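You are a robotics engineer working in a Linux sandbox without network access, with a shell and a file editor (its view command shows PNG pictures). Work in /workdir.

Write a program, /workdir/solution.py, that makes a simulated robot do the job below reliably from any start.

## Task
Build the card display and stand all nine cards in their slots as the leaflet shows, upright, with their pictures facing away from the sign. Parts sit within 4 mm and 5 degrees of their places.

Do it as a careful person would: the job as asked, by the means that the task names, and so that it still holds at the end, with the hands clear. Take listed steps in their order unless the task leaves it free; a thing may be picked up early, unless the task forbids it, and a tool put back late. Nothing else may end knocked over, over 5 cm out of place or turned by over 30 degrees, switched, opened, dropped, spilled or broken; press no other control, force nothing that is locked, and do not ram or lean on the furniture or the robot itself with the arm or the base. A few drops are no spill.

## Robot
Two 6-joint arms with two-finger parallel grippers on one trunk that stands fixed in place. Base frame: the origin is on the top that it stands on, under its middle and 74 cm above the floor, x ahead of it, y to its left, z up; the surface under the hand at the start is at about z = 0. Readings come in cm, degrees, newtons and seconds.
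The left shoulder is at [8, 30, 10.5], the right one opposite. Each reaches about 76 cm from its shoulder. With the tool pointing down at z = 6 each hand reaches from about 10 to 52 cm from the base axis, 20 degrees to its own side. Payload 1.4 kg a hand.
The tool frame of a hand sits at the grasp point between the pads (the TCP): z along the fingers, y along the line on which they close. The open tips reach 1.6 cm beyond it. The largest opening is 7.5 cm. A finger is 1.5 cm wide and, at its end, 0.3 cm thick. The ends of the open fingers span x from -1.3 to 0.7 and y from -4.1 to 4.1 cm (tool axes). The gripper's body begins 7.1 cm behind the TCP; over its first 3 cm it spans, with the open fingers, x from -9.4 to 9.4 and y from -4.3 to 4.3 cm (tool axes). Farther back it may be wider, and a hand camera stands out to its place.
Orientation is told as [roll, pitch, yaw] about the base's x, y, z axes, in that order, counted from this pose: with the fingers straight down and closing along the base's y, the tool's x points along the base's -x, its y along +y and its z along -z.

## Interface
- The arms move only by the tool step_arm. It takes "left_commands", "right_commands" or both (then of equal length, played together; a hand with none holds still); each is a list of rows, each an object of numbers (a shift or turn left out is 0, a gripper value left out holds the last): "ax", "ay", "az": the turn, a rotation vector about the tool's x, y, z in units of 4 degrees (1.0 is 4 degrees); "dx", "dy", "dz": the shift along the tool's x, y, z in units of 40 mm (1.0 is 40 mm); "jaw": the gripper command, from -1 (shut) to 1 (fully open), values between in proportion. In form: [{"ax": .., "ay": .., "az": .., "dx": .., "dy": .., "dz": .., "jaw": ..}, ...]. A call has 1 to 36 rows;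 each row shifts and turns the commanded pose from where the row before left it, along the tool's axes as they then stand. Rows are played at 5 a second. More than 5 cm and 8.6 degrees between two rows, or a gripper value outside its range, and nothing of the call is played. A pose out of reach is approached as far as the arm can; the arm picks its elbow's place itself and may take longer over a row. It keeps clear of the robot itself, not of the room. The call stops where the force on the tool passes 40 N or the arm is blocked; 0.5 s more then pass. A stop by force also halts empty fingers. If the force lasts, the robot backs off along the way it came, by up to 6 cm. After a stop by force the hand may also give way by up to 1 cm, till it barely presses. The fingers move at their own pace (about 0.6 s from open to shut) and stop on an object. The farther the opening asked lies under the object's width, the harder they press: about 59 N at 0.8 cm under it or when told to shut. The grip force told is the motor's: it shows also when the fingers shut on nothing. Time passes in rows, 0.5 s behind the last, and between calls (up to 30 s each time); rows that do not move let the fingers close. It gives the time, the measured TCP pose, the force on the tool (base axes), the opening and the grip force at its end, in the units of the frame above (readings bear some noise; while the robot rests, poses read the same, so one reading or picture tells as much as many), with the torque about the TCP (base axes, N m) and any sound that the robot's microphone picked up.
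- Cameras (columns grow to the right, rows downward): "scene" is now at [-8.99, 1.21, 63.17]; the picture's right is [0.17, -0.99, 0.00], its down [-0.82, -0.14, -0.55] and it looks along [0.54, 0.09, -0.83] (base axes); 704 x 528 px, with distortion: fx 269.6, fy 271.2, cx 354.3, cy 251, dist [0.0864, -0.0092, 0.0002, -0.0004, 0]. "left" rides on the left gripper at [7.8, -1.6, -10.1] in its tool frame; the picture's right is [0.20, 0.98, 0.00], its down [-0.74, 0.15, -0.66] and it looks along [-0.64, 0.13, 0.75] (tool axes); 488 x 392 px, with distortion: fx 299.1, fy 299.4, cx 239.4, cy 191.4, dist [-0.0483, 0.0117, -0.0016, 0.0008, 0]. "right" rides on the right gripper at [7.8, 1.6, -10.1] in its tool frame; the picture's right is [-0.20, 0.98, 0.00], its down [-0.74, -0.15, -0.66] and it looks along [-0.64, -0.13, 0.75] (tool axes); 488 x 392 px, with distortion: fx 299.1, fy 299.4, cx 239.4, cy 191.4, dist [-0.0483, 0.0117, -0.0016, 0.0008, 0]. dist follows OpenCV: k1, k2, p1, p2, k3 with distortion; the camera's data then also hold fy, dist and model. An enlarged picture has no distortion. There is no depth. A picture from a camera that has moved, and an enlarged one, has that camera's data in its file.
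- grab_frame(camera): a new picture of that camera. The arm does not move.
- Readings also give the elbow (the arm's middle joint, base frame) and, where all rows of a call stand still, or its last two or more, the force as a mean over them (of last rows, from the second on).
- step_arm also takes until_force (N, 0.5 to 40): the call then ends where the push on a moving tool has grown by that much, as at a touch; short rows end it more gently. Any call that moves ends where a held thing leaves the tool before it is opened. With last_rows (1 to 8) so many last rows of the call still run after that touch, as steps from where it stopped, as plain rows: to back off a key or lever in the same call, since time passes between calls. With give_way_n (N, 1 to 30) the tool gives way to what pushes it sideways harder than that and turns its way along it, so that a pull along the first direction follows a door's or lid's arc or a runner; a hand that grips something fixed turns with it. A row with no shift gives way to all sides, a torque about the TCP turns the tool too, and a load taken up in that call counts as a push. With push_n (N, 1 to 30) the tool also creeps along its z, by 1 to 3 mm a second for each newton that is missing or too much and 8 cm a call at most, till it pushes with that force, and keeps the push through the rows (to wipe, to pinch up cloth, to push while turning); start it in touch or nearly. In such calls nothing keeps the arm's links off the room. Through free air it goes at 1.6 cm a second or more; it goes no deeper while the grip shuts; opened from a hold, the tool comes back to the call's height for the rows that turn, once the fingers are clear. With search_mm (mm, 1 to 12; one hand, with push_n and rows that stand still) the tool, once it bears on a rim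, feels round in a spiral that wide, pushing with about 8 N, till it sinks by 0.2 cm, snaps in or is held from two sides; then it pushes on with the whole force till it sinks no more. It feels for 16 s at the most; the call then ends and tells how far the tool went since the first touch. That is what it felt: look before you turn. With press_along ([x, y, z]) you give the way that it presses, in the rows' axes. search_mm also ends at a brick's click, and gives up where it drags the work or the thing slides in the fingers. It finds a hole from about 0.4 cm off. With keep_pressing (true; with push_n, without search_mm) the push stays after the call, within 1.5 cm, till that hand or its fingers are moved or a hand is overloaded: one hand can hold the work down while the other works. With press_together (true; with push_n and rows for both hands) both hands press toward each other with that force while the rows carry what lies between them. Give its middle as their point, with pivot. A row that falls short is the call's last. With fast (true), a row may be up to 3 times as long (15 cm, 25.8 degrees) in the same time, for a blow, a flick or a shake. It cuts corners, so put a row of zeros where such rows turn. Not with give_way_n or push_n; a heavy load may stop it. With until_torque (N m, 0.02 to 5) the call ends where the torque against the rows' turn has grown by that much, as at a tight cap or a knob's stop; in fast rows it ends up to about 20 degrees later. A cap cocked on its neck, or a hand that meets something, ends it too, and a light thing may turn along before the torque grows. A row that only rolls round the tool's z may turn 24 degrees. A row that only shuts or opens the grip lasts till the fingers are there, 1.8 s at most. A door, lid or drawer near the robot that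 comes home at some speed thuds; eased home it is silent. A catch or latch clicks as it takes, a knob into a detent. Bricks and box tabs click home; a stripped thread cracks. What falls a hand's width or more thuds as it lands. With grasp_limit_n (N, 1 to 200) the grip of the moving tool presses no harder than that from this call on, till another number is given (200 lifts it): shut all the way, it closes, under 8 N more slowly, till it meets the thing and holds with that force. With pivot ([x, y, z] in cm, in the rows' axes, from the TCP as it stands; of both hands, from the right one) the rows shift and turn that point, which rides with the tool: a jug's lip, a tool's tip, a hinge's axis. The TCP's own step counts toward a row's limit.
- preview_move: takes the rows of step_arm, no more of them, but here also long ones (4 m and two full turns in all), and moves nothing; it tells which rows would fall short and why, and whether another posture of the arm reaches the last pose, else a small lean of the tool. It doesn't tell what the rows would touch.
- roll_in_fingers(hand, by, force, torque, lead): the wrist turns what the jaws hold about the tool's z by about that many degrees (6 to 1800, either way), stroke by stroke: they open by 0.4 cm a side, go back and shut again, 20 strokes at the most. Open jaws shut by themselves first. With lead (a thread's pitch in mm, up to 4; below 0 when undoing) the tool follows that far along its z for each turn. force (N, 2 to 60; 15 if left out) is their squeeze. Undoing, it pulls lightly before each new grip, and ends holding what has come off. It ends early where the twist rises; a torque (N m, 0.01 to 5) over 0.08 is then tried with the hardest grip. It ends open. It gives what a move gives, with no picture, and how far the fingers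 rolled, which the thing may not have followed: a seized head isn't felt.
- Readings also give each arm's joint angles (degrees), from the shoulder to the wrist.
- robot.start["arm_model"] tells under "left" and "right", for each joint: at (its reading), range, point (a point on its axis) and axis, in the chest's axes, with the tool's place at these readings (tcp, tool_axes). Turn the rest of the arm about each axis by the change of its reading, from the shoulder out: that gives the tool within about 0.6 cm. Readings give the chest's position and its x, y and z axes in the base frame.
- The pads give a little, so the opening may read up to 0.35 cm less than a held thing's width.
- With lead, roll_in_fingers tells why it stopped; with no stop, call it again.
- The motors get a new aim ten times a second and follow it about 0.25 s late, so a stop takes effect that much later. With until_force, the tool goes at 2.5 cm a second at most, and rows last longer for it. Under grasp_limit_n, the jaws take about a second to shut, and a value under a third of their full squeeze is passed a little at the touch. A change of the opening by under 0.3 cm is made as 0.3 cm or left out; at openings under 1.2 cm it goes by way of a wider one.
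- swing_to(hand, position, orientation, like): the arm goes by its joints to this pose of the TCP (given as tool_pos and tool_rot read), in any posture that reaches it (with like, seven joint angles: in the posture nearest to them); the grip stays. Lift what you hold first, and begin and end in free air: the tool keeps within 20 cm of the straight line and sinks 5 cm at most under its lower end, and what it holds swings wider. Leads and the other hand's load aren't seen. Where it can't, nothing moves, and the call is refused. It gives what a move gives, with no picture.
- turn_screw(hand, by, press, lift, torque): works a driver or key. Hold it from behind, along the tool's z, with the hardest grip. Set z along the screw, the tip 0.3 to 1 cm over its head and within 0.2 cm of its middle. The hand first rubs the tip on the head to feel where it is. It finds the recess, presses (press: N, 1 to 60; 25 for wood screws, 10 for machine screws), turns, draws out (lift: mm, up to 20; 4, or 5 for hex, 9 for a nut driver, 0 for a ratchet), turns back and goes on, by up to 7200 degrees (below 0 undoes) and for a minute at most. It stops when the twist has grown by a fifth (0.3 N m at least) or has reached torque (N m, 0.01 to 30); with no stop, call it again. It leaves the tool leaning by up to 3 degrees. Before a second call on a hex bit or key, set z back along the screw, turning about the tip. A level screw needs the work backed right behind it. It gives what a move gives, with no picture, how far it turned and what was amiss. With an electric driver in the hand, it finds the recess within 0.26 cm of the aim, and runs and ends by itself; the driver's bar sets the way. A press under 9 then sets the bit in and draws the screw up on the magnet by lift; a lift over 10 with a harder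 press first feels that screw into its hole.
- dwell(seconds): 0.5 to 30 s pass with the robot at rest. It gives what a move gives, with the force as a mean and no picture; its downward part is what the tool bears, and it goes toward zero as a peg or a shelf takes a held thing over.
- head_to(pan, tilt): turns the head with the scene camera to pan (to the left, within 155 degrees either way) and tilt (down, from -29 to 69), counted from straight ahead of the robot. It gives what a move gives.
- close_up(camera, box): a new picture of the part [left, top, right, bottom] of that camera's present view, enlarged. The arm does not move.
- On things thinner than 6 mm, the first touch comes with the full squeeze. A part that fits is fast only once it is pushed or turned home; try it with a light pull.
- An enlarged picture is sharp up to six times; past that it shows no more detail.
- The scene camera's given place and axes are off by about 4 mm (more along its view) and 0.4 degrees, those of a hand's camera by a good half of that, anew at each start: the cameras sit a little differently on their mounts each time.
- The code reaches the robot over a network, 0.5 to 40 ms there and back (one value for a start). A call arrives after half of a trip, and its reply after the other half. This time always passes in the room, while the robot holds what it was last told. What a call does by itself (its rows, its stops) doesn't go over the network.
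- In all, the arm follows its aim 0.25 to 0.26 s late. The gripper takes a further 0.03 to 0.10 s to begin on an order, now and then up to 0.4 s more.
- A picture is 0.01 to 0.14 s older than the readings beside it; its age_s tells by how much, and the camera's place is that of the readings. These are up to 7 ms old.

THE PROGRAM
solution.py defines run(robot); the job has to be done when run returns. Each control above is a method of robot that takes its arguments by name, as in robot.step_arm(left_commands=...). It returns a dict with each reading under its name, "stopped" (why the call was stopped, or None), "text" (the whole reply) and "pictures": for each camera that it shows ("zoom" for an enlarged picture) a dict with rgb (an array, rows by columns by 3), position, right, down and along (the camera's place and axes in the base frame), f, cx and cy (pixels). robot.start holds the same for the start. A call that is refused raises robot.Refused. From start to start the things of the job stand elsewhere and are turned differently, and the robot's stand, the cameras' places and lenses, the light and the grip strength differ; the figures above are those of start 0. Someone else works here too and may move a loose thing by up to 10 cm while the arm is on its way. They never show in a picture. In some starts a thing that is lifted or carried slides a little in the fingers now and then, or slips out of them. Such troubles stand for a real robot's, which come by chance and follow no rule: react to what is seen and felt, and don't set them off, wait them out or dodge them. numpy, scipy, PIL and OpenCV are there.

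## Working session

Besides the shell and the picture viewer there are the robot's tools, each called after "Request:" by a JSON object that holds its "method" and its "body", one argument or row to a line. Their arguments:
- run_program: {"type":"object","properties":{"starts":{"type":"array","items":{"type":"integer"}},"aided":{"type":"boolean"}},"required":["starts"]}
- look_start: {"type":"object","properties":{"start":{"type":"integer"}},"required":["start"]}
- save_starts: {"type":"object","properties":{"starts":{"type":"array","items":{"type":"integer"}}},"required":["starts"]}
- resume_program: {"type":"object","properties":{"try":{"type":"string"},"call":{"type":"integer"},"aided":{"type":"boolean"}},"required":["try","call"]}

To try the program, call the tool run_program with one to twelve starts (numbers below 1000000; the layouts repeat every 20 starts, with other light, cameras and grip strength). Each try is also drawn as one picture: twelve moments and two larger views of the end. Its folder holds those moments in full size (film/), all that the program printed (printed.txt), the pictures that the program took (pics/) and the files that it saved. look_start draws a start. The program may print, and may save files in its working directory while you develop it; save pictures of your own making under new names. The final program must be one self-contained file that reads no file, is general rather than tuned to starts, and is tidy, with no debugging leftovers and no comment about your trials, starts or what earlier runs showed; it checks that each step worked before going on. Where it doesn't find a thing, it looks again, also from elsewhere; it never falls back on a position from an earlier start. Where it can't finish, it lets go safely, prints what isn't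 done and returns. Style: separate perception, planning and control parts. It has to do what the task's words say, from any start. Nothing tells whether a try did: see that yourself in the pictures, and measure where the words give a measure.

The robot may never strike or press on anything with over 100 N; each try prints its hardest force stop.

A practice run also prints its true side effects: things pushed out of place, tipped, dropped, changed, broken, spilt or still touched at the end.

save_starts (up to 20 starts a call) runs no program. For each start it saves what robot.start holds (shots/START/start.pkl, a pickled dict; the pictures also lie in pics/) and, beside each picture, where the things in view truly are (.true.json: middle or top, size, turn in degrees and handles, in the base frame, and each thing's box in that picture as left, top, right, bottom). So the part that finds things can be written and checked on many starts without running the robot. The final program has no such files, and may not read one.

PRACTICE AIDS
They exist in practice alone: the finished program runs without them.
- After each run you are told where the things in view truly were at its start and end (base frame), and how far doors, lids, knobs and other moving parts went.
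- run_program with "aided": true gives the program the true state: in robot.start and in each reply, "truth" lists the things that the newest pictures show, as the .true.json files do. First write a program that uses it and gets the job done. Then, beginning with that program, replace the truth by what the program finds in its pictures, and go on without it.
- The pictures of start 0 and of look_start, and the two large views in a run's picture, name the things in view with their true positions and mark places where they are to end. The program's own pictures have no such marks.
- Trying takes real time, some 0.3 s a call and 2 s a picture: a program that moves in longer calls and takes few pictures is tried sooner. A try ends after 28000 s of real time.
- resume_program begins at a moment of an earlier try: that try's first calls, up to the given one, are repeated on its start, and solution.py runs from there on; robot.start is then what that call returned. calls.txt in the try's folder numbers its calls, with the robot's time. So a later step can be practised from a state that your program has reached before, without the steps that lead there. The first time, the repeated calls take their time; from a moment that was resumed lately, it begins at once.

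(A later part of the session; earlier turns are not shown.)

```bash
cd /workdir; sed -n 1,319p src/20_kit.py
```

```text
# ======================================================================================
# The kit
# ======================================================================================
# Every part's frame is at the middle of its underside, x across the display, y towards its
# back, z up. Pictures and lettering face -y.

COLOURS = {"wood": (215, 175, 120), "cream": (205, 198, 180), "sign": (165, 45, 45), "mat": (70, 110, 70),
           "tray": (200, 195, 185), "paper": (205, 198, 185), "ink": (125, 60, 55),
           "red": (150, 30, 35), "blue": (50, 75, 140), "yellow": (190, 155, 45),
           "green": (35, 100, 55), "pink": (205, 130, 140), "purple": (80, 45, 110), "orange": (200, 100, 30),
           "teal": (30, 110, 110), "black": (30, 28, 28)}
PAINTS = list(COLOURS)


def frame_points(half):
    """Points along the edges of a box."""
    grid = np.array(list(itertools.product(*(np.linspace(-h, h, 2 + int(h / 0.9)) for h in half))))
    return grid[np.isclose(np.abs(grid), half).sum(1) >= 2]


class Shape:
    """Boxes that hide and obstruct, edges to fit to pictures, coloured spots to search for, and grips."""

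    def __init__(self, paint, symmetry=1, weight=0.0, middle=(0, 0, 0)):
        self.paint, self.weight, self.middle = paint, weight, np.array(middle, float)
        self.grips, self.widths, self.rescues, self.long_axis = np.zeros((0, 4, 4)), np.zeros(0), np.zeros(0, bool), X
        self.least_merit = 22 if weight else 45      # how well it has to fit a picture to count as found
        self.turns = pose(turn=np.outer(np.arange(symmetry) * 2 * np.pi / symmetry, Z))
        self.boxes, self.halves, self.edges, self.tubes, self.spots = [], [], [], [], []

    def block(self, low, high, frame=np.eye(4)):
        self.boxes.append(frame @ pose(np.add(low, high) / 2))
        self.halves.append(np.subtract(high, low) / 2)

    def holds(self, points, closing, thickness, rescue=False):
        """Tool poses that pinch the part at these points, leaning every way. Rescue grips serve only after a fall."""
        leans = np.arange(0, 360, 6)[:, None] * DEG
        first = Z if abs(closing[2]) < 0.5 else Y
        z = np.sin(leans) * np.cross(closing, first) - np.cos(leans) * first
        flips = (1, -1) if len(self.turns) <= 2 else (1,)
        grips = np.concatenate([from_axes(np.cross(flip * closing, z), flip * closing, z, point)
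                                for point in np.array(points, float) for flip in flips])
        self.grips = np.concatenate([self.grips, grips])
        self.widths = np.r_[self.widths, np.full(len(grips), thickness)]
        self.rescues = np.r_[self.rescues, np.full(len(grips), rescue)]

    def lies(self, turns, flips):
        """The ways in which the part may lie on a level top, and the half turns that leave its outline as it is."""
        corners = np.concatenate([transform(box, frame_points(half)) for box, half in zip(self.boxes, self.halves)])
        rests = pose(turn=np.array(turns) * DEG) @ pose(-self.middle)
        self.rests = shifted(rests, -np.outer(transform(rests, corners)[..., 2].min(1), Z))
        self.twins = pose(self.middle, np.pi * np.array([0 * X, *flips])) @ pose(-self.middle)

    def edge(self, a, b, face, other_face, paint=None, hole=False, weight=1.0):
        self.edges.append(np.r_[a, b, face, other_face, PAINTS.index(paint or self.paint), hole, weight])

    def prism(self, outline, depth, paint=None):
        """The edges of an outline, anticlockwise about depth, that is drawn out along depth."""
        outline, depth = np.array(outline, float), np.array(depth, float)
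        along = unit(np.roll(outline, -1, 0) - outline)
        axis = unit(depth)
        faces = np.cross(along, axis)
        for k, (a, b) in enumerate(zip(outline, np.roll(outline, -1, 0))):
            for offset, cap in ((0, -axis), (depth, axis)):
                self.edge(a + offset, b + offset, cap, faces[k], paint)
            if np.cross(along[k - 1], along[k]) @ axis > 0.05:
                self.edge(a, a + depth, faces[k - 1], faces[k], paint)

    def cuboid(self, low, high, paint=None):
        (x0, y0, z0), (x1, y1, z1) = low, high
        self.block(low, high)
        self.prism([(x0, y0, z0), (x1, y0, z0), (x1, y1, z0), (x0, y1, z0)], (0, 0, z1 - z0), paint)

    def dish(self, low, high, rim):
        (x0, y0), (x1, y1) = low, high
        self.block((x0, y0, 0), (x1, y1, TRAY_FLOOR))
        for a, b in (((x0, y0), (x0 + 0.4, y1)), ((x1 - 0.4, y0), (x1, y1)),
                     ((x0, y0), (x1, y0 + 0.4)), ((x0, y1 - 0.4), (x1, y1))):
            self.block((*a, 0), (*b, rim))

    def hole(self, x, y, z, length, width, face=Z):
        corners = np.array([(-1, -1), (1, -1), (1, 1), (-1, 1)]) * (length / 2, width / 2) + (x, y)
        for a, b in zip(corners, np.roll(corners, -1, 0)):
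            self.edge((*a, z), (*b, z), face, np.cross(Z, unit(np.r_[b - a, 0])), hole=True)

    def drawing(self, outline, face, paint):
        """An outline on a face, with this paint on its left as it is seen."""
        for a, b in zip(outline, np.roll(outline, -1, 0)):
            self.edge(0.96 * a + 0.04 * b, 0.04 * a + 0.96 * b, face, np.cross(unit(b - a), face), paint, hole=2)

    def cylinder(self, x, y, bottom, top, radius, rim=True):
        self.block((x - radius * 0.85, y - radius * 0.85, bottom), (x + radius * 0.85, y + radius * 0.85, top))
        self.tubes.append((x, y, bottom, top, radius, radius))
        if rim:
            self.ring(x, y, top, radius, Z)

    def ring(self, x, y, z, radius, face, hole=False, corners=12):
        angles = np.linspace(0, 2 * np.pi, corners + 1)
        spokes = np.c_[np.cos(angles), np.sin(angles), 0 * angles] * radius / np.cos(np.pi / corners)
        for a, b in zip(spokes, spokes[1:]):
            self.edge(a + (x, y, z), b + (x, y, z), face, unit(a + b) * (-1 if hole else 1), hole=hole, weight=0.7)

    def patch(self, a, b, count, paint=None, weight=1.0):
        """Spots that have this paint or, with a weight below zero, any other."""
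        self.spots += [np.r_[p, PAINTS.index(paint or self.paint), weight] for p in line(a, b, count)]

    def surround(self, x, y, z, weight):
        corners = [(-x, -y, z), (x, -y, z), (x, y, z), (-x, y, z), (-x, -y, z)]
        for a, b in zip(corners, corners[1:]):
            self.patch(a, b, 6, weight=-weight)

    def done(self):
        self.boxes, self.halves = np.array(self.boxes), np.array(self.halves)
        self.skin = np.concatenate([transform(box, frame_points(half)) for box, half in zip(self.boxes, self.halves)])
        self.skin = self.skin[np.unique(np.floor(self.skin / 1.3), axis=0, return_index=True)[1]]
        self.edges = np.array(self.edges).reshape(-1, 15)
        self.spots = np.array(self.spots).reshape(-1, 5)
        return self


BASE_TOP, SLOT_FLOOR, SLOT_X, SLOT_Y = 2.0, 0.6, 12.0, -1.72
SOCKET_X, SOCKET_Y, SOCKET_TOP, SOCKET_FLOOR = 8.5, 7.6, 5.0, 2.2
STEP_RUN, STEP_TOPS, TAB_HEIGHT, TAB_TIP = 4.5, (3.4, 6.4, 9.4), 1.4, 0.6
SHELF_HEIGHT, CARD_PITCH, CARD_DEPTH = 1.6, 7.3, 1.2
POST_LENGTH, POST_TIP, SIGN_DEPTH = 20.0, 1.0, 2.5
CARD_WIDTH, CARD_THICKNESS, CARD_HEIGHT = 6.4, 0.24, 8.5
TRAY_FLOOR = 0.5


def base_shape():
    shape = Shape("wood")
    shape.cuboid((-14, -10, 0), (14, 10, BASE_TOP))
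    for side in (-1, 1):
        shape.hole(side * SLOT_X, SLOT_Y, BASE_TOP, 0.96, 13.56)
        shape.cylinder(side * SOCKET_X, SOCKET_Y, BASE_TOP, SOCKET_TOP, 1.2)
        shape.ring(side * SOCKET_X, SOCKET_Y, SOCKET_TOP, 0.78, Z, hole=True)
    for y in (-9, -3, 3, 9):
        shape.patch((-13, y, BASE_TOP), (13, y, BASE_TOP), 8)
    shape.surround(16.5, 12.5, BASE_TOP, 0.8)
    return shape.done()


def side_shape():
    shape = Shape("wood", 1, 0.55, (0, 1.4, 3.9))
    outline = [(6.55, 0), (6.75, 0.2), (6.75, STEP_TOPS[2])]
    for step in (2, 1, 0):
        y, z = (step - 1) * STEP_RUN, STEP_TOPS[step]
        shape.block((-0.45, y - STEP_RUN / 2, 0), (0.45, y + STEP_RUN / 2, z))
        shape.block((-0.45, y - 0.7, z), (0.45, y + 0.7, z + TAB_HEIGHT))
        shape.block((-0.25, y - 0.45, z + TAB_HEIGHT), (0.25, y + 0.45, z + TAB_HEIGHT + TAB_TIP))
        outline += [(y + 0.7, z), (y + 0.7, z + TAB_HEIGHT), (y - 0.7, z + TAB_HEIGHT), (y - 0.7, z),
                    (y - STEP_RUN / 2, z), (y - STEP_RUN / 2, STEP_TOPS[step - 1] if step else 0.2)]
        shape.patch((0, y - 1.5, z), (0, y + 1.5, z), 3)
    shape.prism([(-0.45, y, z) for y, z in outline + [(-6.55, 0)]], (0.9, 0, 0))
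    lengths = np.array([edge[3:6] - edge[:3] for edge in shape.edges])
    under_tip = np.array([np.isclose(edge[2], np.add(STEP_TOPS, TAB_HEIGHT)).any() for edge in shape.edges])
    for edge, faint in zip(shape.edges, under_tip & (lengths[:, 2] == 0)):
        edge[14] = 0.0 if faint else 1.0
    shape.holds([(0, y, z) for y, z in ((-5.5, 2.6), (-3.5, 2.6), (-1, 5.3), (1, 5.3), (3.5, 5), (5.5, 5), (3.5, 8.3),
                                        (5.5, 8.3), (0, 1.2), (5.5, 1.2))], X, 0.9)
    shape.holds([(x, 4.5, z) for x in (-1.3, 1.3) for z in (8.7, 9.1)], Y, 4.5, rescue=True)
    shape.holds([(x, y, 1.7) for x in (-1.3, 1.3) for y in (-6.3, -6.0)], Z, 3.4, rescue=True)
    shape.lies([90 * Y, -90 * Y], [])
    return shape.done()


def shelf_shape():
    shape = Shape("cream", 2, 0.9, (0, 0, 0.8))
    shape.cuboid((-13.5, -1.8, 0), (13.5, 1.8, SHELF_HEIGHT))
    for x in (-SLOT_X, SLOT_X):
        shape.hole(x, 0, SHELF_HEIGHT, 1.05, 1.55)
        shape.hole(x, 0, 0, 1.05, 1.55, -Z)
    for x in (-CARD_PITCH, 0, CARD_PITCH):
        shape.hole(x, 0, SHELF_HEIGHT, 6.6, 0.55)
    for y in (-1.2, 1.2):
        shape.patch((-13, y, SHELF_HEIGHT), (13, y, SHELF_HEIGHT), 12)
    shape.holds(list(itertools.product((-12.5, -10, -7, -3.5, 0), [0], (0.8, 1.5, 1.95, 2.25))), Y, 3.6)
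    shape.holds(list(itertools.product((-12.5, -10, -7, -3.5, 0), [0], (0.1, -0.35, -0.65))), Y, 3.6, rescue=True)
    shape.holds(list(itertools.product((-12.5, -10, -7, -3.5, 0), (-1.2, 1.2), [0.8])), Z, SHELF_HEIGHT, rescue=True)
    shape.lies([0 * X, 90 * X, 180 * X], [X])
    return shape.done()


def post_shape():
    shape = Shape("wood", 24, 0.14, (0, 0, 10))
    shape.cylinder(0, 0, 0, POST_LENGTH - POST_TIP, 0.6, rim=False)
    shape.block((-0.4, -0.4, POST_LENGTH - POST_TIP), (0.4, 0.4, POST_LENGTH))
    shape.tubes.append((0, 0, POST_LENGTH - POST_TIP, POST_LENGTH, 0.6, 0.3))
    shape.ring(0, 0, POST_LENGTH, 0.3, Z)
    shape.ring(0, 0, 0.03, 0.56, -Z)
    shape.patch((0, 0, 4), (0, 0, 19), 8)
    shape.holds([(0, 0, z) for z in (3, 6, 9, 12, 15, 17.5)], Y, 1.2)
    shape.holds([(x, 0, z) for x in (-1.2, -0.9, 0.9, 1.2) for z in (3, 7, 13, 17)], Y, 1.2, rescue=True)
    shape.lies([90 * X], [X])
    shape.long_axis = Z
    return shape.done()


def sign_shape():
    shape = Shape("sign", 1, 1.2, (0, 0, 2.25))
    shape.cuboid((-10.5, -1.1, 0), (10.5, 1.1, 4.5))
    for x in (-SOCKET_X, SOCKET_X):
        shape.ring(x, 0, 0, 0.72, -Z, hole=True, corners=6)
    for y in (-0.6, 0.6):
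        shape.patch((-10, y, 4.5), (10, y, 4.5), 12)
    shape.holds(list(itertools.product((-9, -6, -3, 0, 3, 6, 9), [0], (2.2, 3.7))), Y, 2.2)
    shape.holds(list(itertools.product((-9, -6, -3, 0, 3, 6, 9), [0], [0.8])), Y, 2.2, rescue=True)
    shape.holds(list(itertools.product((-9, -6, -3, 0, 3, 6, 9), (-1.2, 1.2), [2.25])), Z, 4.5, rescue=True)
    shape.lies([0 * X, 90 * X], [X])
    return shape.done()


def card_shape(paint):
    shape = Shape(paint, 1, 0.09, (0, 0, CARD_HEIGHT / 2))
    x, y = CARD_WIDTH / 2, CARD_THICKNESS / 2
    shape.cuboid((-x, -y, 0), (x, y, CARD_HEIGHT))
    shape.drawing(np.array([(-2.32, -y, 2.6), (-2.32, -y, 7.6), (2.32, -y, 7.6), (2.32, -y, 2.6)]), -Y, paint)
    shape.patch((-2.8, 0, 8.1), (2.8, 0, 8.1), 5)
    for side in (-2.8, 2.8):
        shape.patch((side, 0, 5), (side, 0, 7), 2)
    shape.holds(list(itertools.product((-2.4, -1.2, 0, 1.2, 2.4), [0], (7.3, 8.3)))
                + list(itertools.product((-2.4, 2.4), [0], (1, 3.5, 5.7))), Y, CARD_THICKNESS)
    shape.lies([90 * X], [X, Y, Z])
    return shape.done()


# The white tray's holders, and the order in which the cards come packed. Pictures decide which card is which.
CARD_HOLDERS = [(0, y) for y in (-5.4, 0, 5.4, 10.8)] + [(-8.82, y) for y in (-8.1, -2.7, 2.7, 8.1, 13.5)]
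CARD_PAINTS = ["pink", "red", "teal", "yellow", "green", "purple", "blue", "orange", "black"]
SIDE_HOLDERS = [(6.6, -3.5), (10.6, -3.5)]
POST_HOLDERS = [(6.14, 14.3), (10.36, 9.71)]
CARD_HOLDER_FLOOR, HOLDER_TOP, POST_HOLDER_TOP = 0.7, 1.85, 3.25

# How the parts come packed on the green tray.
SHELF_PLACES, SIGN_PLACE = (-6.6, 0, 6.6), -12.6

# The leaflet: the rows from the front, each from the left as seen from the front.
LEAFLET = [["red", "blue", "yellow"], ["green", "pink", "purple"], ["orange", "teal", "black"]]


def white_tray_shape():
    shape = Shape("tray")
    shape.dish((-13.4, -12.8), (13.6, 18.1), 1.5)
    for x, y in CARD_HOLDERS:
        shape.cuboid((x - 3.7, y - 0.78, TRAY_FLOOR), (x + 3.7, y + 0.78, HOLDER_TOP), "wood")
    for x, y in SIDE_HOLDERS:
        shape.block((x - 1.1, y - 5.0, TRAY_FLOOR), (x + 1.1, y + 5.0, HOLDER_TOP))
    for x, y in POST_HOLDERS:
        shape.block((x - 1.1, y - 1.1, TRAY_FLOOR), (x + 1.1, y + 1.1, POST_HOLDER_TOP))
    return shape.done()


def green_tray_shape():
    shape = Shape("mat")
    shape.dish((-15.4, -16.1), (15.4, 10.6), 1.2)
    for y in (-15, -9.9, -3.3, 3.3, 9.4):
        shape.patch((-14, y, TRAY_FLOOR), (14, y, TRAY_FLOOR), 8)
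    return shape.done()


def leaflet_shape():
    """The leaflet is only in the way; it is known by the red signs and wooden bases drawn on it."""
    shape = Shape("paper")
    shape.least_merit = 12
    lean = pose(turn=-30 * DEG * X)
    shape.block((-21, 0, 0), (21, 0.1, 29.7), lean)
    shape.block((-21, 1, 0), (21, 20, 0.2))
    shape.block((-6, 10, 0), (6, 17, 14))
    shape.prism(transform(lean, np.array([(-21, 0, 0), (-21, 0, 29.7), (21, 0, 29.7), (21, 0, 0)])), 0.1 * lean[:3, 1])
    for paint, x, z, half in (("ink", -14.4, 9.1, 2.2), ("ink", 5.7, 10.15, 2.2), ("ink", 15.2, 8.7, 3.0),
                              ("wood", -15.3, 18.4, 3.0), ("wood", 5, 3.7, 2.5), ("wood", 15.2, 3.5, 3.5)):
        for rise, weight in ((0, 1.0), (3.0 if z > 5 else -2.6, -0.8)):
            ends = transform(lean, np.array([(x - half, 0, z + rise), (x + half, 0, z + rise)]))
            shape.patch(*ends, 4, paint, weight)
    slanted = [("ink", [(-17.2, 8.75), (-11.85, 8.35), (-11.7, 9.6), (-17.1, 10.0)]),
               ("ink", [(2.8, 9.75), (8.55, 9.3), (8.65, 10.65), (2.85, 11.1)]),
               ("wood", [(-19.8, 17.6), (-12.2, 16.85), (-10.5, 19.2), (-18.0, 19.9)])]
    upright = [(paint, [(x0, z0), (x1, z0), (x1, z1), (x0, z1)]) for paint, x0, z0, x1, z1 in (
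        ("wood", 10.65, 3.1, 19.7, 9.55), ("ink", 11.8, 8.4, 18.55, 9.15),
        ("wood", 13.23, 20.2, 13.67, 23.25), ("wood", 17.8, 19.8, 18.22, 22.85))]
    for paint, outline in slanted + upright:
        shape.drawing(transform(lean, np.array([(x, 0, z) for x, z in outline])), -lean[:3, 1], paint)
    return shape.done()


# How far a part may be off, in degrees about and cm along its axes, and still find its way in.
LEEWAY = {"side": (2.0, 2.0, 1.6, 0.2, 0.2, 0.35), "shelf": (3.0, 1.4, 1.2, 0.25, 0.25, 0.35),
          "post": (1.8, 1.8, 90, 0.2, 0.2, 0.35), "sign": (2.5, 1.6, 1.6, 0.25, 0.25, 0.35),
          "card": (3.0, 3.0, 2.5, 0.1, 0.14, 0.35)}


class Place:
    """Where a part belongs on the base, how deep it goes in, and at which points it meets which other places' parts."""

    def __init__(self, name, kind, position, depth, ends, supports=(None, None)):
        self.name, self.kind, self.local, self.depth = name, kind, pose(position), depth
        self.tolerances = np.multiply(LEEWAY[kind.split()[-1]], [DEG, DEG, DEG, 1, 1, 1])
        self.ends, self.supports = np.array([np.negative(ends), ends], float), supports
        self.part, self.mends = None, 0
        self.grab = {"shelf": 0.9, "sign": 0.9}.get(kind, 0.4)      # a part that has sunk this far has found its way


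def leaflet_steps():
    """The places of the leaflet's steps, in its order."""
    sides = [Place(f"{name} side", "side", (sign * SLOT_X, SLOT_Y, SLOT_FLOOR), BASE_TOP - SLOT_FLOOR, 6.5 * Y)
             for name, sign in (("left", -1), ("right", 1))]
    shelves = [Place(f"{name} shelf", "shelf", (0, SLOT_Y + (row - 1) * STEP_RUN, SLOT_FLOOR + STEP_TOPS[row]),
                     TAB_HEIGHT + TAB_TIP, SLOT_X * X, sides) for row, name in enumerate(("front", "middle", "back"))]
    posts = [Place(f"{name} post", "post", (sign * SOCKET_X, SOCKET_Y, SOCKET_FLOOR), SOCKET_TOP - SOCKET_FLOOR, 0 * X)
             for name, sign in (("left", -1), ("right", 1))]
    header = [Place("sign", "sign", (0, SOCKET_Y, SOCKET_FLOOR + POST_LENGTH - SIGN_DEPTH),
                    SIGN_DEPTH, SOCKET_X * X, posts)]
    slots = [(x, 0, SHELF_HEIGHT - CARD_DEPTH) for x in (-CARD_PITCH, 0, CARD_PITCH)]
    rows = [[Place(f"{paint} card", f"{paint} card", shelf.local[:3, 3] + slot,
                   CARD_DEPTH, CARD_WIDTH / 2 * X, (shelf, shelf)) for slot, paint in zip(slots, paints)]
            for shelf, paints in zip(shelves, LEAFLET)]
    return [sides] + [[shelf] for shelf in shelves] + [posts, header] + rows
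```

```bash
cd /workdir/dev; ls | tr '\n' ' '; cat x_common.py; cat x_a.py; cat x_c.py; cat tools.py
```

```text
build.py chain.py dims.py dims2.py e1.py e10.py e11.py e12.py e13.py e14.py e15.py e16.py e17.py e18.py e2.py e3.py e4.py e5.py e6.py e7.py e8.py e9.py ed.py fr.py kin.py lay.py lg.sh pl.py pl2.py plot.py r7.pkl rect.py sheet.py show.py t1.py t10.py t100.py t101.py t102.py t103.py t104.py t105.py t106.py t107.py t108.py t109.py t11.py t110.py t111.py t112.py t113.py t114.py t115.py t12.py t13.py t14.py t15.py t16.py t17.py t18.py t19.py t2.py t20.py t21.py t22.py t23.py t24.py t25.py t3.py t4.py t5.py t6.py t7.py t70.py t71.py t72.py t73.py t74.py t75.py t76.py t77.py t78.py t79.py t8.py t80.py t81.py t82.py t83.py t84.py t85.py t86.py t87.py t88.py t89.py t9.py t90.py t91.py t92.py t93.py t94.py t95.py t96.py t97.py t98.py t99.py tools.py vis0.py x_a.py x_b.py x_c.py x_common.py x_drag.py x_leaf.py x_meas.py x_meas2.py x_push.py x_reach.py x_servo.py x_servo2.py x_servo3.py x_survey.py 

import pickle, time, os, sys
np.set_printoptions(precision=2, suppress=True, linewidth=220)
_log=open('log.txt','w',buffering=1) if os.path.basename(os.path.dirname(os.getcwd()))=='runs' else sys.stdout
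def say(*a): print(*a,file=_log)
def overlay(world,view,things=None,s=1.5):
    im=cv2.resize(np.clip(view.rgb[:,:,::-1],0,255).astype(np.uint8),None,fx=s,fy=s,interpolation=cv2.INTER_CUBIC)
    things=things or world.things()
    if not things: return im
    sm=Samples(world,view,things,4.0)
    if len(sm.rows)==0: return im
    off,st=sm.candidates(2.0);f=(st*(np.abs(off)<1)).max(1)
    for p,k,w in zip(sm.pixels,f,sm.weight):
        cv2.circle(im,tuple(np.rint(((p+.5)*s-.5)*8).astype(int)),6,(0,255,0) if k>.4 else (0,255,255) if k>.2 else (255,0,255) if w>.4 else (255,160,0),-1,cv2.LINE_AA,3)
    return im
def state_of(b):
    w=b.world
    return dict(frames=[(f.name,w.frames.index(f.parent) if f.parent else None,f.local.copy(),f.known) for f in w.frames],cov=w.covariance.copy(),depths=[f.depth for f in w.frames],widths=[f.width for f in w.frames],homes=[[(p and w.frames.index(p),l,d) for p,l,d in f.homes] for f in w.frames],places=[w.frames.index(p.part) if p.part else None for p in b.job.places] if hasattr(b,'job') else [],sags={h:(b.driver.sags[a].samples,b.driver.sags[a].weights) for h,a in w.arms.items()},
                arms={h:(a.read.copy(),a.opening,a.balance.copy(),b.driver.commands[a].copy(),a.given_camera) for h,a in w.arms.items()})
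def set_state(b,s):
    w=b.world
    for f,(n,p,l,k) in zip(w.frames,s['frames']): f.name,f.parent,f.local,f.known=n,(None if p is None else w.frames[p]),l,k
    w.covariance=s['cov'].copy()
    for f,d in zip(w.frames,s.get('depths',[])): f.depth=d
    for f,d in zip(w.frames,s.get('widths',[])): f.width=d
    for f,d in zip(w.frames,s.get('homes',[])):
        f.homes=[(h[0] and w.frames[h[0]],*h[1:]) if len(h)==3 else (None,*h) if not h[1] else (lambda p:(p,inverse(p.pose())@h[0],h[1]))(b.white_tray if h[0][1,3]>1 else b.base) for h in d]
    if hasattr(b,'job'):
        for p,k in zip(b.job.places,s.get('places',[])): p.part=None if k is None else w.frames[k]
    for h,v in s.get('sags',{}).items(): g=b.driver.sags[w.arms[h]]; g.samples,g.weights=v
    for h,a in w.arms.items(): a.read,a.opening,a.balance,b.driver.commands[a],a.given_camera=s['arms'][h]
class Counted:
    def __init__(s,robot): s._r,s.n,s.start,s.Refused=robot,0,robot.start,robot.Refused
    def __getattr__(s,name):
        def call(**k):
            r=getattr(s._r,name)(**k); s.n+=1; return r
        return call
_look=Bench.look
def look(self,arm,*a,**k):
    os.makedirs('looks',exist_ok=True)
    pic=self.driver.picture; keep={}
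    def picture(*a,**k):
        p=pic(*a,**k); keep['p']=p; keep['s']=state_of(self); return p
    self.driver.picture=picture
    r=_look(self,arm,*a,**k); self.driver.picture=pic
    n=self.driver.robot.n
    p=dict(keep['p']); p['rgb']=cv2.imencode('.png',p['rgb'])[1]
    s1=state_of(self); s1['cov']=None; keep['s']['cov']=keep['s']['cov'].astype(np.float32)
    pickle.dump((arm.hand,keep['s'],s1,p),open('looks/%03d.pkl'%n,'wb'))
    say('  [%d] look'%n,arm.hand,'z%.1f'%(r[0].focal[0]/arm.lens.focal[0]),' '.join('%s %d/%.2f%s'%(g.name,f.total,f.overall,'' if f.good else 'X') for g,f in r[1].items() if f.total>5))
    return r
Bench.look=look
def checkpoint(b,name):
    b.driver.set_fingers(b.right,None)
    pickle.dump((b.driver.robot.n,state_of(b)),open('cp_%s.pkl'%name,'wb')); say('checkpoint',name,b.driver.robot.n)
def begin(robot,resume=None):
    robot=Counted(robot)
    if resume:
        run,name=resume
        robot.start=pickle.load(open(f'/workdir/runs/{run}/start.pkl','rb'))
    pickle.dump(robot.start,open('start.pkl','wb'))
    b=Bench(robot); b.job=Job(b)
    if resume:
        robot.n,s=pickle.load(open(f'/workdir/runs/{run}/cp_{name}.pkl','rb')); set_state(b,s)
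    return b
def report(b):
    say([(g.name,g.local[:2,3],round(yaw_of(g.local)/DEG,1)) for g in b.fixtures])
    for a in b.world.arms.values(): say(a.hand,a.zeros.local,a.mount.local[:3,3]-a.chain.foot,turn_of(a.mount.local)/DEG,(inverse(a.given_camera)@a.camera.local)[:3,3],np.sqrt(np.diag(b.world.covariance))[a.camera.unknowns][3:])
def off_of(h,part,place):
    o=inverse(aim_for(place,h.bench.base))@part.pose(); return o[:3,3],np.round(turn_of(o)/DEG,1)
def which(robot,pattern):
    """(run, checkpoint) whose saved readings match robot.start."""
    import glob
    q=np.r_[robot.start['right_tool_pos'],robot.start['left_tool_pos']]; best=(1e9,None)
    for f in glob.glob('/workdir/runs/%s/cp_*.pkl'%pattern):
        run=f.split('/')[-2]; s=pickle.load(open(f,'rb'))[1]
        if s['arms']['left'][0].shape!=(4,4): continue
        e=np.abs(q-np.concatenate([s['arms'][h][0][:3,3] for h in ('right','left')])).max()-1e-5*int(run[:3])
        best=min(best,(e,(run,os.path.basename(f)[3:-4])))
    say('resume',best); return best[1]
def _after(cls,name):
    f=getattr(cls,name)
    def g(self,*a,**k):
        say('>',name,'t=%.0f'%time.process_time()); r=f(self,*a,**k); b=self.bench
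        if isinstance(b.driver.robot,Counted): checkpoint(b,'%s%d'%(name,b.driver.robot.n+1))
        return r
    setattr(cls,name,g)
for _c,_n in ((Hands,'take'),(Hands,'hand_over'),(Job,'fill'),(Job,'mend'),(Job,'set_base'),(Job,'get_to_know')): _after(_c,_n)
_play=Driver.play; PLAYS=[]
def play(self,arm,commands,*a,**k):
    q0,c0=arm.joints.copy(),self.commands[arm].copy()
    try: return _play(self,arm,commands,*a,**k)
    finally:
        if isinstance(self.robot,Counted):
            h=arm.held(); f=sys._getframe(1)
            pickle.dump(dict(n=self.robot.n,hand=arm.hand,by=f.f_code.co_name+'<'+f.f_back.f_code.co_name,q0=q0,c0=c0,q=arm.joints.copy(),c=np.array(commands)[-8:],held=h and h.name,sag=self.sags[arm].at(arm.joints),lead=self.lead(arm,arm.joints),force=LAST.get(arm.hand+'_contact_force'),torque=LAST.get(arm.hand+'_torque'),ja=LAST.get(arm.hand+'_joint angles'),text=LAST.get('text')),open('plays.pkl','ab'))
Driver.play=play
_note=Driver.note; LAST={}
def note(self,reply): LAST.update({k:v for k,v in reply.items() if k!='pictures'}); return _note(self,reply)
Driver.note=note


def judge(b,j):
    """aided runs only: the true offsets at the end"""
    r=b.driver.robot; seen={}
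    def take(reply):
        t=reply.get('truth',[]); t=t.get('things',[]) if isinstance(t,dict) else t
        for x in t: seen[(x['name'],tuple(x['centre']))]=x
    take(r.grab_frame(camera='scene'))
    for place in (j.places[-1],j.places[-2],j.places[0]):
        if place.part:
            try: b.look_at(place.part,(16,24))
            except Trouble: pass
            for arm in b.world.arms.values(): take(r.close_up(camera=arm.hand,box=Sight(arm,transform(place.part.pose(),place.part.shape.skin)).box or [100,80,380,300]))
    base=[x for x in seen.values() if x['name']=='display base'][-1]
    yaw=yaw_of(b.base.pose())
    if abs(yaw/DEG-base['yaw'])>0.8: yaw=base['yaw']*DEG
    B=pose((*base['centre'][:2],0),yaw*Z); out=[]
    for p in j.places:
        key=p.kind.split()[0]; mid={'side':5.7,'shelf':.8,'post':10,'sign':2.25}.get(p.kind,4.25)
        c=[x for x in seen.values() if key in x['name'].split()[0 if 'card' in p.kind else -1]]
        if not c: out.append(p.name+' ?'); continue
        offs=[transform(inverse(B@p.local@pose(mid*Z)),np.array([x['centre']]))[0] for x in c]; k=int(np.argmin(np.linalg.norm(offs,axis=1)))
        dy=(c[k]['yaw']-yaw/DEG+180)%360-180; dy=0 if p.kind=='post' else (dy+90)%180-90 if p.kind=='shelf' else dy
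        say('truth',p.name,offs[k],'yaw %.0f'%dy,'tilt',c[k]['tilt'])
        if np.linalg.norm(offs[k])>0.3 or abs(dy)>3 or c[k]['tilt']>3: out.append('%s %.2f/%d/%.0f'%(p.name,np.linalg.norm(offs[k]),c[k]['tilt'],dy))
    print('truth:',out)


def run(robot):
    import traceback
    aided='truth' in robot.start
    b=begin(robot,which(robot,'[0-9]*') if robot.start['clock']>0 else None); j=b.job
    try:
        if b.base.known: j.get_to_know=lambda:None
        if any(p.part for p in j.places): j.set_base=lambda:None
        j.prepare(); j.build(); j.review()
    except Exception: say(traceback.format_exc()); print(traceback.format_exc()[-300:])
    j.finish()
    u=j.undone(); say('cpu',time.process_time(),'undone',u); print('undone',len(u),u[:1])
    if aided:
        try: judge(b,j)
        except Exception: print(traceback.format_exc()[-300:])
        j.finish()


def run(robot):
    import traceback
    b=begin(robot); j=b.job
    rnd=np.random.default_rng(int(abs(robot.start['right_tool_pos'][0])*1000)+int(time.time()))
    follow=b.driver.follow; done=[]
    def dropping(a,way,*r,**k):
        part=a.held()
        if part and part.name in ('shelf','sign') and part not in done:
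            done.append(part); pts=np.vstack([joint_line(p,q,1.0) for p,q in zip([a.joints]+list(way),way)])
            f=rnd.uniform(0.05,0.8); sub=pts[:int(len(pts)*f)+1:4][1:]
            if len(sub): follow(a,sub,0.7)
            say('DROP',part.name,'%.2f'%f,(part.pose()@pose(part.shape.middle))[:3,3],part.pose()[2,:3])
            b.driver.set_fingers(a,part.width+1.0); b.driver.wait(1.0); b.driver.set_fingers(a,0.0)
            raise Stopped('dropped '+part.name)
        return follow(a,way,*r,**k)
    b.driver.follow=dropping
    try:
        j.prepare()
        for step in j.steps[:6]: j.complete(step,may_lean=True)
    except Exception: say(traceback.format_exc()); print(traceback.format_exc()[-60:])
    j.finish()
    print(len(done),'drops',[p.name for p in j.places[:8] if not p.part or j.fault(p)>1])
import sys,json,glob,pickle,os,time
_src=''.join(open(f).read() for f in sorted(glob.glob('/workdir/src/[0-9]*.py'))+['/workdir/dev/x_common.py'])
open('/tmp/sol_dev.py','w').write(_src); sys.path.insert(0,'/tmp')
from sol_dev import *
import sol_dev
def load(f):
    c=json.load(open(f.replace('.png','.json')))
    c={k:(np.array(v) if isinstance(v,list) else v) for k,v in c.items()}
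    c['rgb']=cv2.imread(f)[:,:,::-1].copy(); return c
def grid(ims,out='/workdir/view/a.png',cols=2):
    h=max(i.shape[0] for i in ims);w=max(i.shape[1] for i in ims);cols=min(cols,len(ims));rows=(len(ims)+cols-1)//cols
    S=np.zeros((rows*h,cols*w,3),np.uint8)
    for k,i in enumerate(ims):
        r,c=divmod(k,cols);S[r*h:r*h+i.shape[0],c*w:c*w+i.shape[1]]=i
    cv2.imwrite(out,S)
def rundir(r): return sorted(glob.glob(f'/workdir/runs/{r}')+glob.glob(f'/workdir/runs/{r}_*'))[-1]
class Dummy:
    Refused=Exception
    def __init__(s,start): s.start=start
def bench_of(run): return Bench(Dummy(pickle.load(open(rundir(run)+'/start.pkl','rb'))))
def load_look(run,n,after=True,b=None):
    b=b or bench_of(run)
    hand,s0,s1,p=pickle.load(open(rundir(run)+'/looks/%03d.pkl'%n,'rb'))
    s0['cov']=s0['cov'].astype(float); s1['cov']=s0['cov']; set_state(b,s1 if after else s0)
    p['rgb']=cv2.imdecode(p['rgb'],1); a=b.world.arms[hand]
    return b,a,View(b.world,a,p)
def looks_of(run): return sorted(int(os.path.basename(f)[:-4]) for f in glob.glob(rundir(run)+'/looks/*.pkl'))
def raw(v,s=1): return cv2.resize(np.clip(v.rgb[:,:,::-1],0,255).astype(np.uint8),None,fx=s,fy=s,interpolation=cv2.INTER_CUBIC)
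def rectify(v,frame,xr,yr,s=30,step=1):
    xs=np.arange(xr[0]*s,xr[1]*s)/s;ys=np.arange(yr[1]*s,yr[0]*s,-1)/s
    P=np.stack(np.broadcast_arrays(xs[None],ys[:,None],0),-1).reshape(-1,3)
    px=v.project(transform(inverse(v.camera.pose())@frame,P)).reshape(len(ys),len(xs),2)
    im=np.clip(v.colours(px)[:,:,::-1],0,255).astype(np.uint8).copy();im[~v.inside(px,0)]=0
    for x in np.arange(np.ceil(xr[0]/step)*step,xr[1],step):
        u=int(round((x-xr[0])*s));cv2.putText(im,'%g'%x,(u-5,10),0,.33,(255,255,0),1)
        for y in np.arange(np.ceil(yr[0]/step)*step,yr[1],step):
            w=int(round((yr[1]-y)*s));cv2.circle(im,(u,w),1,(255,0,0),-1);cv2.putText(im,'%g'%y,(0,w+4),0,.33,(255,255,0),1)
    return im
def load_cp(run,name):
    b=bench_of(run); b.job=Job(b); set_state(b,pickle.load(open(rundir(run)+'/cp_%s.pkl'%name,'rb'))[1]); return b
def binding(w,arm,q,opening,ignore=()):
    c,r=arm.balls(q[None],opening); c=c[0]; out=[]
    for t in w.things():
        if t in ignore or t.parent is arm.tool: continue
        d=box_distances(c,*w.boxes([t]))-r; out.append((round(d.min(),2),t.name,int(d.argmin())))
    R=Room(w,arm); d=np.linalg.norm(c[6:,None]-R.rounds[:,:3],axis=-1)-r[6:,None]-R.rounds[:,3]; out.append((round(d.min(),2),'round',np.unravel_index(d.argmin(),d.shape)))
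    return sorted(out,key=lambda o:o[0])[:4]
def plays(run):
    out=[]; f=open(rundir(run)+'/plays.pkl','rb')
    while True:
        try: out.append(pickle.load(f))
        except EOFError: return out
```

```bash
cd /workdir; sed -n 140,221p src/80_job.py; sed -n 1,334p src/75_hands.py | grep -v "# dbg"
```

```text
            self.planner.failures.append((part, leg, 1.0))
            self.recover(trouble)

    def complete(self, step, may_lean=False):
        """Fill a step's places until a fresh look shows that its parts sit well. Tells whether any had to be mended."""
        for attempt in range(6):
            for place in sorted(step, key=lambda place: -place.local[0, 3]):
                if not place.part:
                    self.persist(self.fill, place)
            self.persist(self.bench.examine, [place.part for place in step])
            faulty = [place for place in step if self.fault(place) > min(0.74 + 0.04 * place.mends, 0.9)
                      and not (may_lean and self.only_leans(place))]
            if not faulty or attempt == 5:
                return attempt > 0
            for place in faulty:
                self.mend(place)

    def recover(self, trouble):
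        say('TROUBLE',type(trouble).__name__,trouble)  # dbg
        arms = self.world.arms.values()
        astray = isinstance(trouble, Astray) and trouble.thing.parent not in self.world.tools()
        for arm in arms:
            self.driver.anchor(arm)
        for arm in arms:
            self.hands.check_grip(arm)
        if astray:
            self.bench.confirm(trouble.thing)

    def persist(self, action, *arguments):
        """Do a step, and deal with what goes wrong, until it has worked."""
        for _ in range(7):
            try:
                return action(*arguments)
            except Trouble as trouble:
                self.recover(trouble)
        return action(*arguments)

    def prepare(self):
        """Find the things, and bring the base within reach."""
        self.persist(self.get_to_know)
        self.persist(self.set_base)
        for part in self.bench.shelves + [self.bench.sign]:
            self.world.detach(part)

    def build(self):
        """Take the leaflet's steps in their order."""
        for step in self.steps:
            if all(place.part for place in step): continue  # dbg
            self.complete(step, may_lean=True)

    def review(self):
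        """Work on the display may shake what stands in it, so go over the cards and the sign until all sit well."""
        *_, header, front, middle, back = self.steps
        for _ in range(4):
            if not any([self.complete(step) for step in (front, middle, back, header)]):
                return

    def finish(self):
        """Lay down whatever is still held, and take the hands clear."""
        for arm in self.world.arms.values():
            try:
                if arm.held():
                    self.hands.put_down(arm)
                self.bench.park(arm)
            except Trouble as trouble:
                print(f"The {arm.hand} arm stays where it is: {trouble}.")

    def undone(self):
        return [place.name for place in self.places if not place.part or self.fault(place) > 1]


def run(robot):
    job = Job(Bench(robot))
    try:
        job.prepare()
        job.build()
        job.review()
    except (Trouble, ValueError, np.linalg.LinAlgError) as trouble:
        print(f"Giving up: {trouble}.")
    job.finish()
    undone = job.undone()
    print(f"Not done: {', '.join(undone)}." if undone else "The display is built and all nine cards stand in it.")


IN_HAND = np.array([0.7 * DEG, 2.0 * DEG, 0.7 * DEG, 0.25, 0.04, 0.25])   # doubts about a held part, in the tool's axes
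SLIDING = np.array([0, 3.5 * DEG, 0, 0.4, 0, 0.4])                        # how it may slide between the pads
GRIP_LEEWAY = np.array([1.5 * DEG, 2 * DEG, 1.5 * DEG, 0.25, 0.15, 0.25])
WALL_LEEWAY = np.array([2 * DEG, 2 * DEG, 1.5 * DEG, 0.4, 0.08, 0.2])
PUSH_DOWN = np.r_[0, 0, 0, -Z]
SOFT_GRIP, FULL_GRIP = 2, 200
PUSH_OPENING, PAST_UPRIGHT = 1.0, 0.12      # a card that is pushed this far past its slot's middle stays up
PUSH_POINTS = np.outer((-0.4, 1.5), Z)      # from where to where along the tool a finger meets the card
GIVE = 25.0         # a pressing arm bends by a cm for so many newtons without its readings showing it


def around(point, size):
    return point + size * np.array(list(itertools.product((-1, 1), repeat=3)))


def grips_something(arm, width):
    """Whether the shut fingers are as far apart as a thing of this width leaves them."""
    return max(width - 0.45, 0.07) < arm.opening < width + 0.25


class Hands:
    """Taking, handing over and putting in; each is checked, and raises Trouble if it did not work."""

    def __init__(self, bench):
        self.bench, self.world, self.driver = bench, bench.world, bench.driver

    def station(self, part, leg, where, depth):
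        return Station(Room(self.world, leg.arm, [part], other_arm=False), part.shape, where, depth, leg.grips())

    def line_to(self, arm, tool, step=0.5):
        """Postures on the straight line from where the tool is to this pose."""
        goal = arm.solve(tool)
        start = arm.true_tool(arm.joints)
        shares = np.linspace(0, 1, 2 + int(np.linalg.norm(tool[:3, 3] - start[:3, 3]) / step))[1:, None]
        moves = pose(start[:3, 3] + shares * (tool - start)[:3, 3], shares * turn_of(tool @ inverse(start)))
        postures = arm.solve(moves @ shifted(start, -start[:3, 3]))
        if not arm.slack(postures).min() > 0:
            raise Trouble(f"the {arm.hand} arm cannot reach")
        return np.vstack([postures, goal])

    def approach(self, arm, thing, grip, way_out, opening, leeway, pause=0.0):
        """Bring the open fingers round a thing: look from a little way off, then go in straight."""
        bench, planned = self.bench, thing.pose() @ grip
        way = straight_way(Room(self.world, arm, other_arm=False), planned, way_out, 4, 9, opening)
        bench.make_way(arm, way, opening)
        bench.go(arm, way[-1], opening)
        watched = bench.base if thing.parent is bench.base else thing
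        bench.matches.pop(watched, None)
        bench.look(arm)
        if bench.matches.get(watched, 1) < SEEN and thing.parent is not bench.other(arm).tool:
            raise Astray(watched)
        observers = [each for each in [bench.other(arm)] if not each.held()]
        bench.measure(lambda: self.world.errors(thing, arm.tool, planned, 0.6 * leeway), self.world.family(thing),
                      [around(planned[:3, 3], 5)], observers, 2)
        tool = thing.pose() @ grip
        if np.linalg.norm((tool - planned)[:3, 3]) > 2.0:
            raise Trouble(f"the {thing.name} has moved")
        self.driver.glide(arm, self.line_to(arm, shifted(tool, (len(way) - 1) * 0.45 * way_out), 1.0))
        self.driver.glide(arm, self.line_to(arm, shifted(tool, pause * way_out), 0.6))
        if np.linalg.norm(arm.tool.pose()[:3, 3] - tool[:3, 3] - pause * way_out) > 1.0:
            self.withdraw(arm, way_out)
            raise Trouble(f"something is in the way at the {thing.name}")
        self.driver.settle(arm, shifted(tool, pause * way_out), shifted(tool, pause * way_out), leeway, 6)
        return tool

    def withdraw(self, arm, way_out, least=4.0, most=8.0):
        room = Room(self.world, arm)
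        way = straight_way(room, arm.true_tool(arm.joints), way_out, least, most, arm.opening, arm.load())
        self.driver.glide(arm, way)

    def close(self, arm, width):
        self.driver.set_fingers(arm, 0.0, grasp_limit_n=FULL_GRIP)
        return grips_something(arm, width)

    def relax(self, arm):
        """Stop pressing, so that nothing springs when the fingers open."""
        self.driver.play(arm, [arm.joints + self.driver.lead(arm, arm.joints)] * 2)

    def grasp(self, part, leg, tool, way_out):
        """Close the fingers on a part. The pads bring it into their plane; within that it stays as it was."""
        arm = leg.arm
        tool = self.approach(arm, part, inverse(part.pose()) @ tool, way_out, finger_opening(leg.width), GRIP_LEEWAY)
        off = inverse(arm.tool.pose()) @ tool
        if not self.close(arm, leg.width) or arm.opening > leg.width + 0.1:      # missed, or caught askew
            self.driver.set_fingers(arm, finger_opening(leg.width))
            self.withdraw(arm, way_out)
            raise Astray(part)
        in_plane = pose(off[:3, 3] * (1, 0, 1), turn_of(off) * Y)
        self.world.attach(part, arm.tool, in_plane @ inverse(leg.grip), np.zeros(6))
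        self.world.loosen(part, IN_HAND, inverse(part.local))
        part.width = leg.width

    def sees_held(self, arm, least_looseness):
        """Look how the held part sits in the fingers. Tells whether it was seen there."""
        part, bench = arm.held(), self.bench
        if not grips_something(arm, part.width):
            raise Astray(part)
        for looseness in (least_looseness, 2.5 * least_looseness):
            self.world.loosen(part, looseness * SLIDING, inverse(part.local))
            bench.matches.pop(part, None)
            bench.look(arm)
            if bench.matches.get(part, 1) > SEEN:
                return True
        return False

    def inspect(self, arm):
        """Make sure how the held part sits in the fingers, if need be with the other hand's camera."""
        part = arm.held()
        if not self.sees_held(arm, 1.0):
            self.world.loosen(part, SLIPPED, inverse(part.local))
            self.bench.look_at(part, (20, 40))
            if self.bench.matches.get(part, 0) < SEEN:
                raise Astray(part)

    def take(self, part, leg):
        arm, depth = leg.arm, part.depth
        station = self.station(part, leg, part.pose(), depth)
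        part.homes.append((part.parent, part.local, depth))
        self.grasp(part, leg, station.tools[0], station.exits[0])
        self.withdraw(arm, Z, depth + MOUTH_GAP, 8.0)
        self.inspect(arm)

    def check_grip(self, arm):
        """If the held part has slipped out of the fingers, search for it."""
        part = arm.held()
        if part and not self.close(arm, part.width):
            self.world.detach(part)
            part.known = False
            self.withdraw(arm, Z, 0.0, 6.0)
            self.bench.find_fallen(part)

    def put_down(self, arm):
        """Lay the held part on a free spot of the table."""
        part, posture = arm.held(), resting_posture(self.world, arm, self.bench.random)
        if posture is None:
            raise Trouble(f"there is no room to put down the {part.name}")
        self.bench.go(arm, posture)
        self.lower(arm, 0.5, 1.0)
        self.world.detach(part)
        self.driver.set_fingers(arm, finger_opening(part.width))
        self.withdraw(arm, -arm.tool.pose()[:3, 2])

    def hand_over(self, giver, leg):
        part, taker, bench = giver.held(), leg.arm, self.bench
        width = part.width
        bench.go(giver, giver.solve(leg.meeting @ inverse(part.local)))
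        self.inspect(giver)
        tool = part.pose() @ leg.grip
        self.grasp(part, leg, tool, -tool[:3, 2])
        self.driver.set_fingers(giver, finger_opening(width))
        self.withdraw(giver, -giver.tool.pose()[:3, 2], 5.0, 9.0)
        self.inspect(taker)
        bench.park(giver)

    def put_in(self, arm, place):
        """Line the held part up over its place, lower it in, press it home and let go."""
        part, bench = arm.held(), self.bench
        goal = aim_for(place, bench.base)
        station = self.station(part, Leg.of(arm), goal, place.depth)
        if not np.isfinite(station.merits[0]):
            raise Trouble(f"the {place.name} cannot be reached with this grip")
        self.world.relabel(part, inverse(station.tools[0] @ part.local) @ goal)
        part.homes.append((bench.base, inverse(bench.base.pose()) @ goal, place.depth))
        over = place.depth + MOUTH_GAP
        way = straight_way(Room(self.world, arm, other_arm=False), self.tool_over(arm, place, over), Z, 0, 3,
                           part.width, arm.load())
        bench.make_way(arm, way)
        bench.go(arm, way[-1])
        bench.matches.pop(bench.base, None)
        self.inspect(arm)
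        if bench.matches.get(bench.base, 1) < SEEN:
            bench.confirm(bench.base)
        try:
            self.feel_in(arm, place)
        except Trouble:
            self.withdraw(arm, Z, place.depth + 1, place.depth + 4)
            raise
        self.let_go(arm, place, station.exits[0])

    def let_go(self, arm, place, way_out):
        """Leave the held part in its place. The grip is eased and opens by stages, so that the part gets no flick."""
        part, base = arm.held(), self.bench.base
        if part is self.bench.sign:
            self.centre(arm, place)
        self.driver.set_fingers(arm, 0.0, grasp_limit_n=SOFT_GRIP)
        place.part, part.depth = part, place.depth
        self.world.attach(part, base, inverse(base.pose()) @ aim_for(place, base), SEATED)
        for opening in (part.width + 0.2, part.width + 0.5, finger_opening(part.width)):
            self.driver.set_fingers(arm, opening)
        self.withdraw(arm, way_out)

    def centre(self, arm, place):
        """Bring the held sign right over the sockets; posts that are left leaning may stay so."""
        base = self.bench.base
        for support in place.supports:
            self.world.attach(support.part, base, support.local, SEATED)
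        tool = self.tool_over(arm, place, self.heights(arm.held(), place).mean())
        self.driver.settle(arm, tool, aim_for(place, base), 0.6 * place.tolerances, 6)

    def reseat(self, part, leg, place, where):
        """Grip a part that sits badly in its place, as if it stood at this pose; press it home and let go."""
        arm = leg.arm
        station = self.station(part, leg, where, place.depth)
        self.grasp(part, leg, station.tools[0], station.exits[0])
        self.world.relabel(part, inverse(station.tools[0] @ inverse(leg.grip)) @ where)
        place.part = None
        if self.press_home(arm, place):
            return self.let_go(arm, place, station.exits[0])
        self.withdraw(arm, Z, place.depth + 1, place.depth + 4)

    def straighten(self, card, leg, place):
        """Push the top of a leaning card with one finger, slowly, until the card stands upright on its own edge."""
        arm, driver, seat = leg.arm, self.driver, aim_for(place, self.bench.base)
        start, end = push_stroke(card, seat)
        way_in, way_out = (self.station(card, leg, where, place.depth).exits[0] for where in (start, end))
        grip = inverse(card.pose()) @ start @ leg.grip
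        self.approach(arm, card, grip, way_in, finger_opening(leg.width), GRIP_LEEWAY)
        driver.set_fingers(arm, PUSH_OPENING, grasp_limit_n=SOFT_GRIP)
        seat, way = aim_for(place, self.bench.base), -np.sign((inverse(seat) @ start)[1, 3]) * Y
        goal = PAST_UPRIGHT + (arm.opening - CARD_THICKNESS) / 2
        aim = goal - 0.3 - (transform(leg.grip, PUSH_POINTS) @ way).max()
        driver.glide(arm, self.line_to(arm, seat @ pose(aim * way) @ leg.grip, 0.15))
        for _ in range(8):
            left = goal - (transform(inverse(seat) @ arm.tool.pose(), PUSH_POINTS) @ way).max()
            if left < 0:
                break
            aim += np.clip(left + 0.04, 0.08, 0.15)
            driver.glide(arm, arm.solve(seat @ pose(aim * way) @ leg.grip)[None])
        self.world.attach(card, self.bench.base, inverse(self.bench.base.pose()) @ seat, SEATED)
        driver.set_fingers(arm, PUSH_OPENING + 0.6)
        driver.glide(arm, self.line_to(arm, seat @ pose(0.15 * way) @ leg.grip, 0.15))
        driver.set_fingers(arm, finger_opening(leg.width))
        self.withdraw(arm, way_out)

    def tool_over(self, arm, place, height, aside=np.zeros(3)):
        return aim_for(place, self.bench.base) @ flat_poses(aside, height) @ inverse(arm.held().local)

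    def aside(self, arm, place, read):
        """The held part's x, y and yaw from its place when the tool's pose reads so."""
        return flat_row(inverse(aim_for(place, self.bench.base)) @ arm.true_tool(arm.posture(read)) @ arm.held().local)

    def heights(self, part, place):
        """How far each end of a part is above its seat."""
        return transform(inverse(aim_for(place, self.bench.base)) @ part.pose(), place.ends)[:, 2]

    def measure_against(self, arm, place, tolerances, fresh=False):
        """Look until it is known to within these tolerances how the held part stands to its place."""
        part, bench = arm.held(), self.bench
        mouth = aim_for(place, bench.base) @ pose(place.depth * Z)
        supports = [support.part if support else bench.base for support in place.supports]

        def errors():
            return np.vstack([self.world.errors(part, bench.base, mouth, tolerances)[:3]]
                             + [self.world.errors(part, support, mouth @ pose(end), tolerances)[3:] / np.sqrt(2)
                                for end, support in zip(place.ends, supports)])

        ends = transform(mouth, place.ends)
        details = [np.vstack([around(end, 2.5) for end in ends] + [around(mouth[:3, 3] + 5 * Z, 2.5)])]
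        details += [around(end, 3.0) for end in ends if np.linalg.norm(place.ends[0]) > 5]
        bench.measure(errors, [part] + self.world.family(bench.base), details, [bench.other(arm)], fresh=fresh)

    def feel_in(self, arm, place):
        """Set the part down on its mouth, here and there, until it goes in."""
        over, misses, drift = place.depth + MOUTH_GAP, [], np.zeros(3)
        for attempt in range(12):
            self.driver.glide(arm, self.line_to(arm, self.tool_over(arm, place, over), 0.4))
            if attempt % 3 == 0:
                if attempt:
                    self.sees_held(arm, 0.5)
                    self.world.loosen(self.bench.base, 0.1 * NUDGED)
                self.measure_against(arm, place, 0.3 * place.tolerances, fresh=attempt > 0)
            aim = next_aim([self.aside(arm, place, read)[:2] for read in misses], place.tolerances[3:5])
            mouth = aim_for(place, self.bench.base) @ pose(place.depth * Z)
            tool = self.tool_over(arm, place, over, np.r_[aim, 0] - drift)
            self.driver.settle(arm, tool, mouth, 0.45 * place.tolerances)
            start = self.aside(arm, place, arm.read)
            if not self.sink(arm, place, 4.0):
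                drift += (self.aside(arm, place, arm.read) - start - drift) / min(attempt + 1.3, 2.5)
                misses.append(arm.read)
            elif self.press_home(arm, place):
                return
            self.relax(arm)
        raise Trouble(f"the {place.name} does not go in")

    def lower(self, arm, way, force):
        """Straight down by this much, and then press with this force."""
        tools = shifted(arm.true_tool(arm.joints), np.outer(np.linspace(0, way, 2 + int(way / 0.2))[1:], -Z))
        postures = arm.solve(tools)
        self.driver.glide(arm, np.vstack([postures, postures[-1:]]), force * PUSH_DOWN)

    def sink(self, arm, place, force):
        """Lower the part bit by bit while it follows, pressing with this force at most. Tells whether it went in."""
        part, way, push = arm.held(), MOUTH_GAP + 0.15, 0.0
        for _ in range(14):
            before = self.heights(part, place).mean()
            self.lower(arm, way, push)
            height = self.heights(part, place).mean()
            if before - height > 0.15 + push / GIVE:
                way, push = np.clip(height + 0.2, 0.3, 0.6), 0.0
            elif not push:
                way, push = 0.1, force
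            else:
                break
        return self.heights(part, place).max() < place.depth - place.grab

    def press_home(self, arm, place):
        """Press the part down, ever harder until a picture shows that it is home or that it has missed its place."""
        part = arm.held()
        for force in (0.0, 10.0, 18.0):
            if force:
                self.sink(arm, place, force)
            self.relax(arm)
            self.world.loosen(self.bench.base, 0.05 * NUDGED)
            self.sees_held(arm, 0.3)
            self.measure_against(arm, place, np.array([1, 1, 1, 1, 1, 0.12]))
            heights = self.heights(part, place)
            if heights.min() < 0.18 and heights.mean() < 0.27:
                return True
            if heights.max() > place.depth - 0.3:
                break
        return False
```

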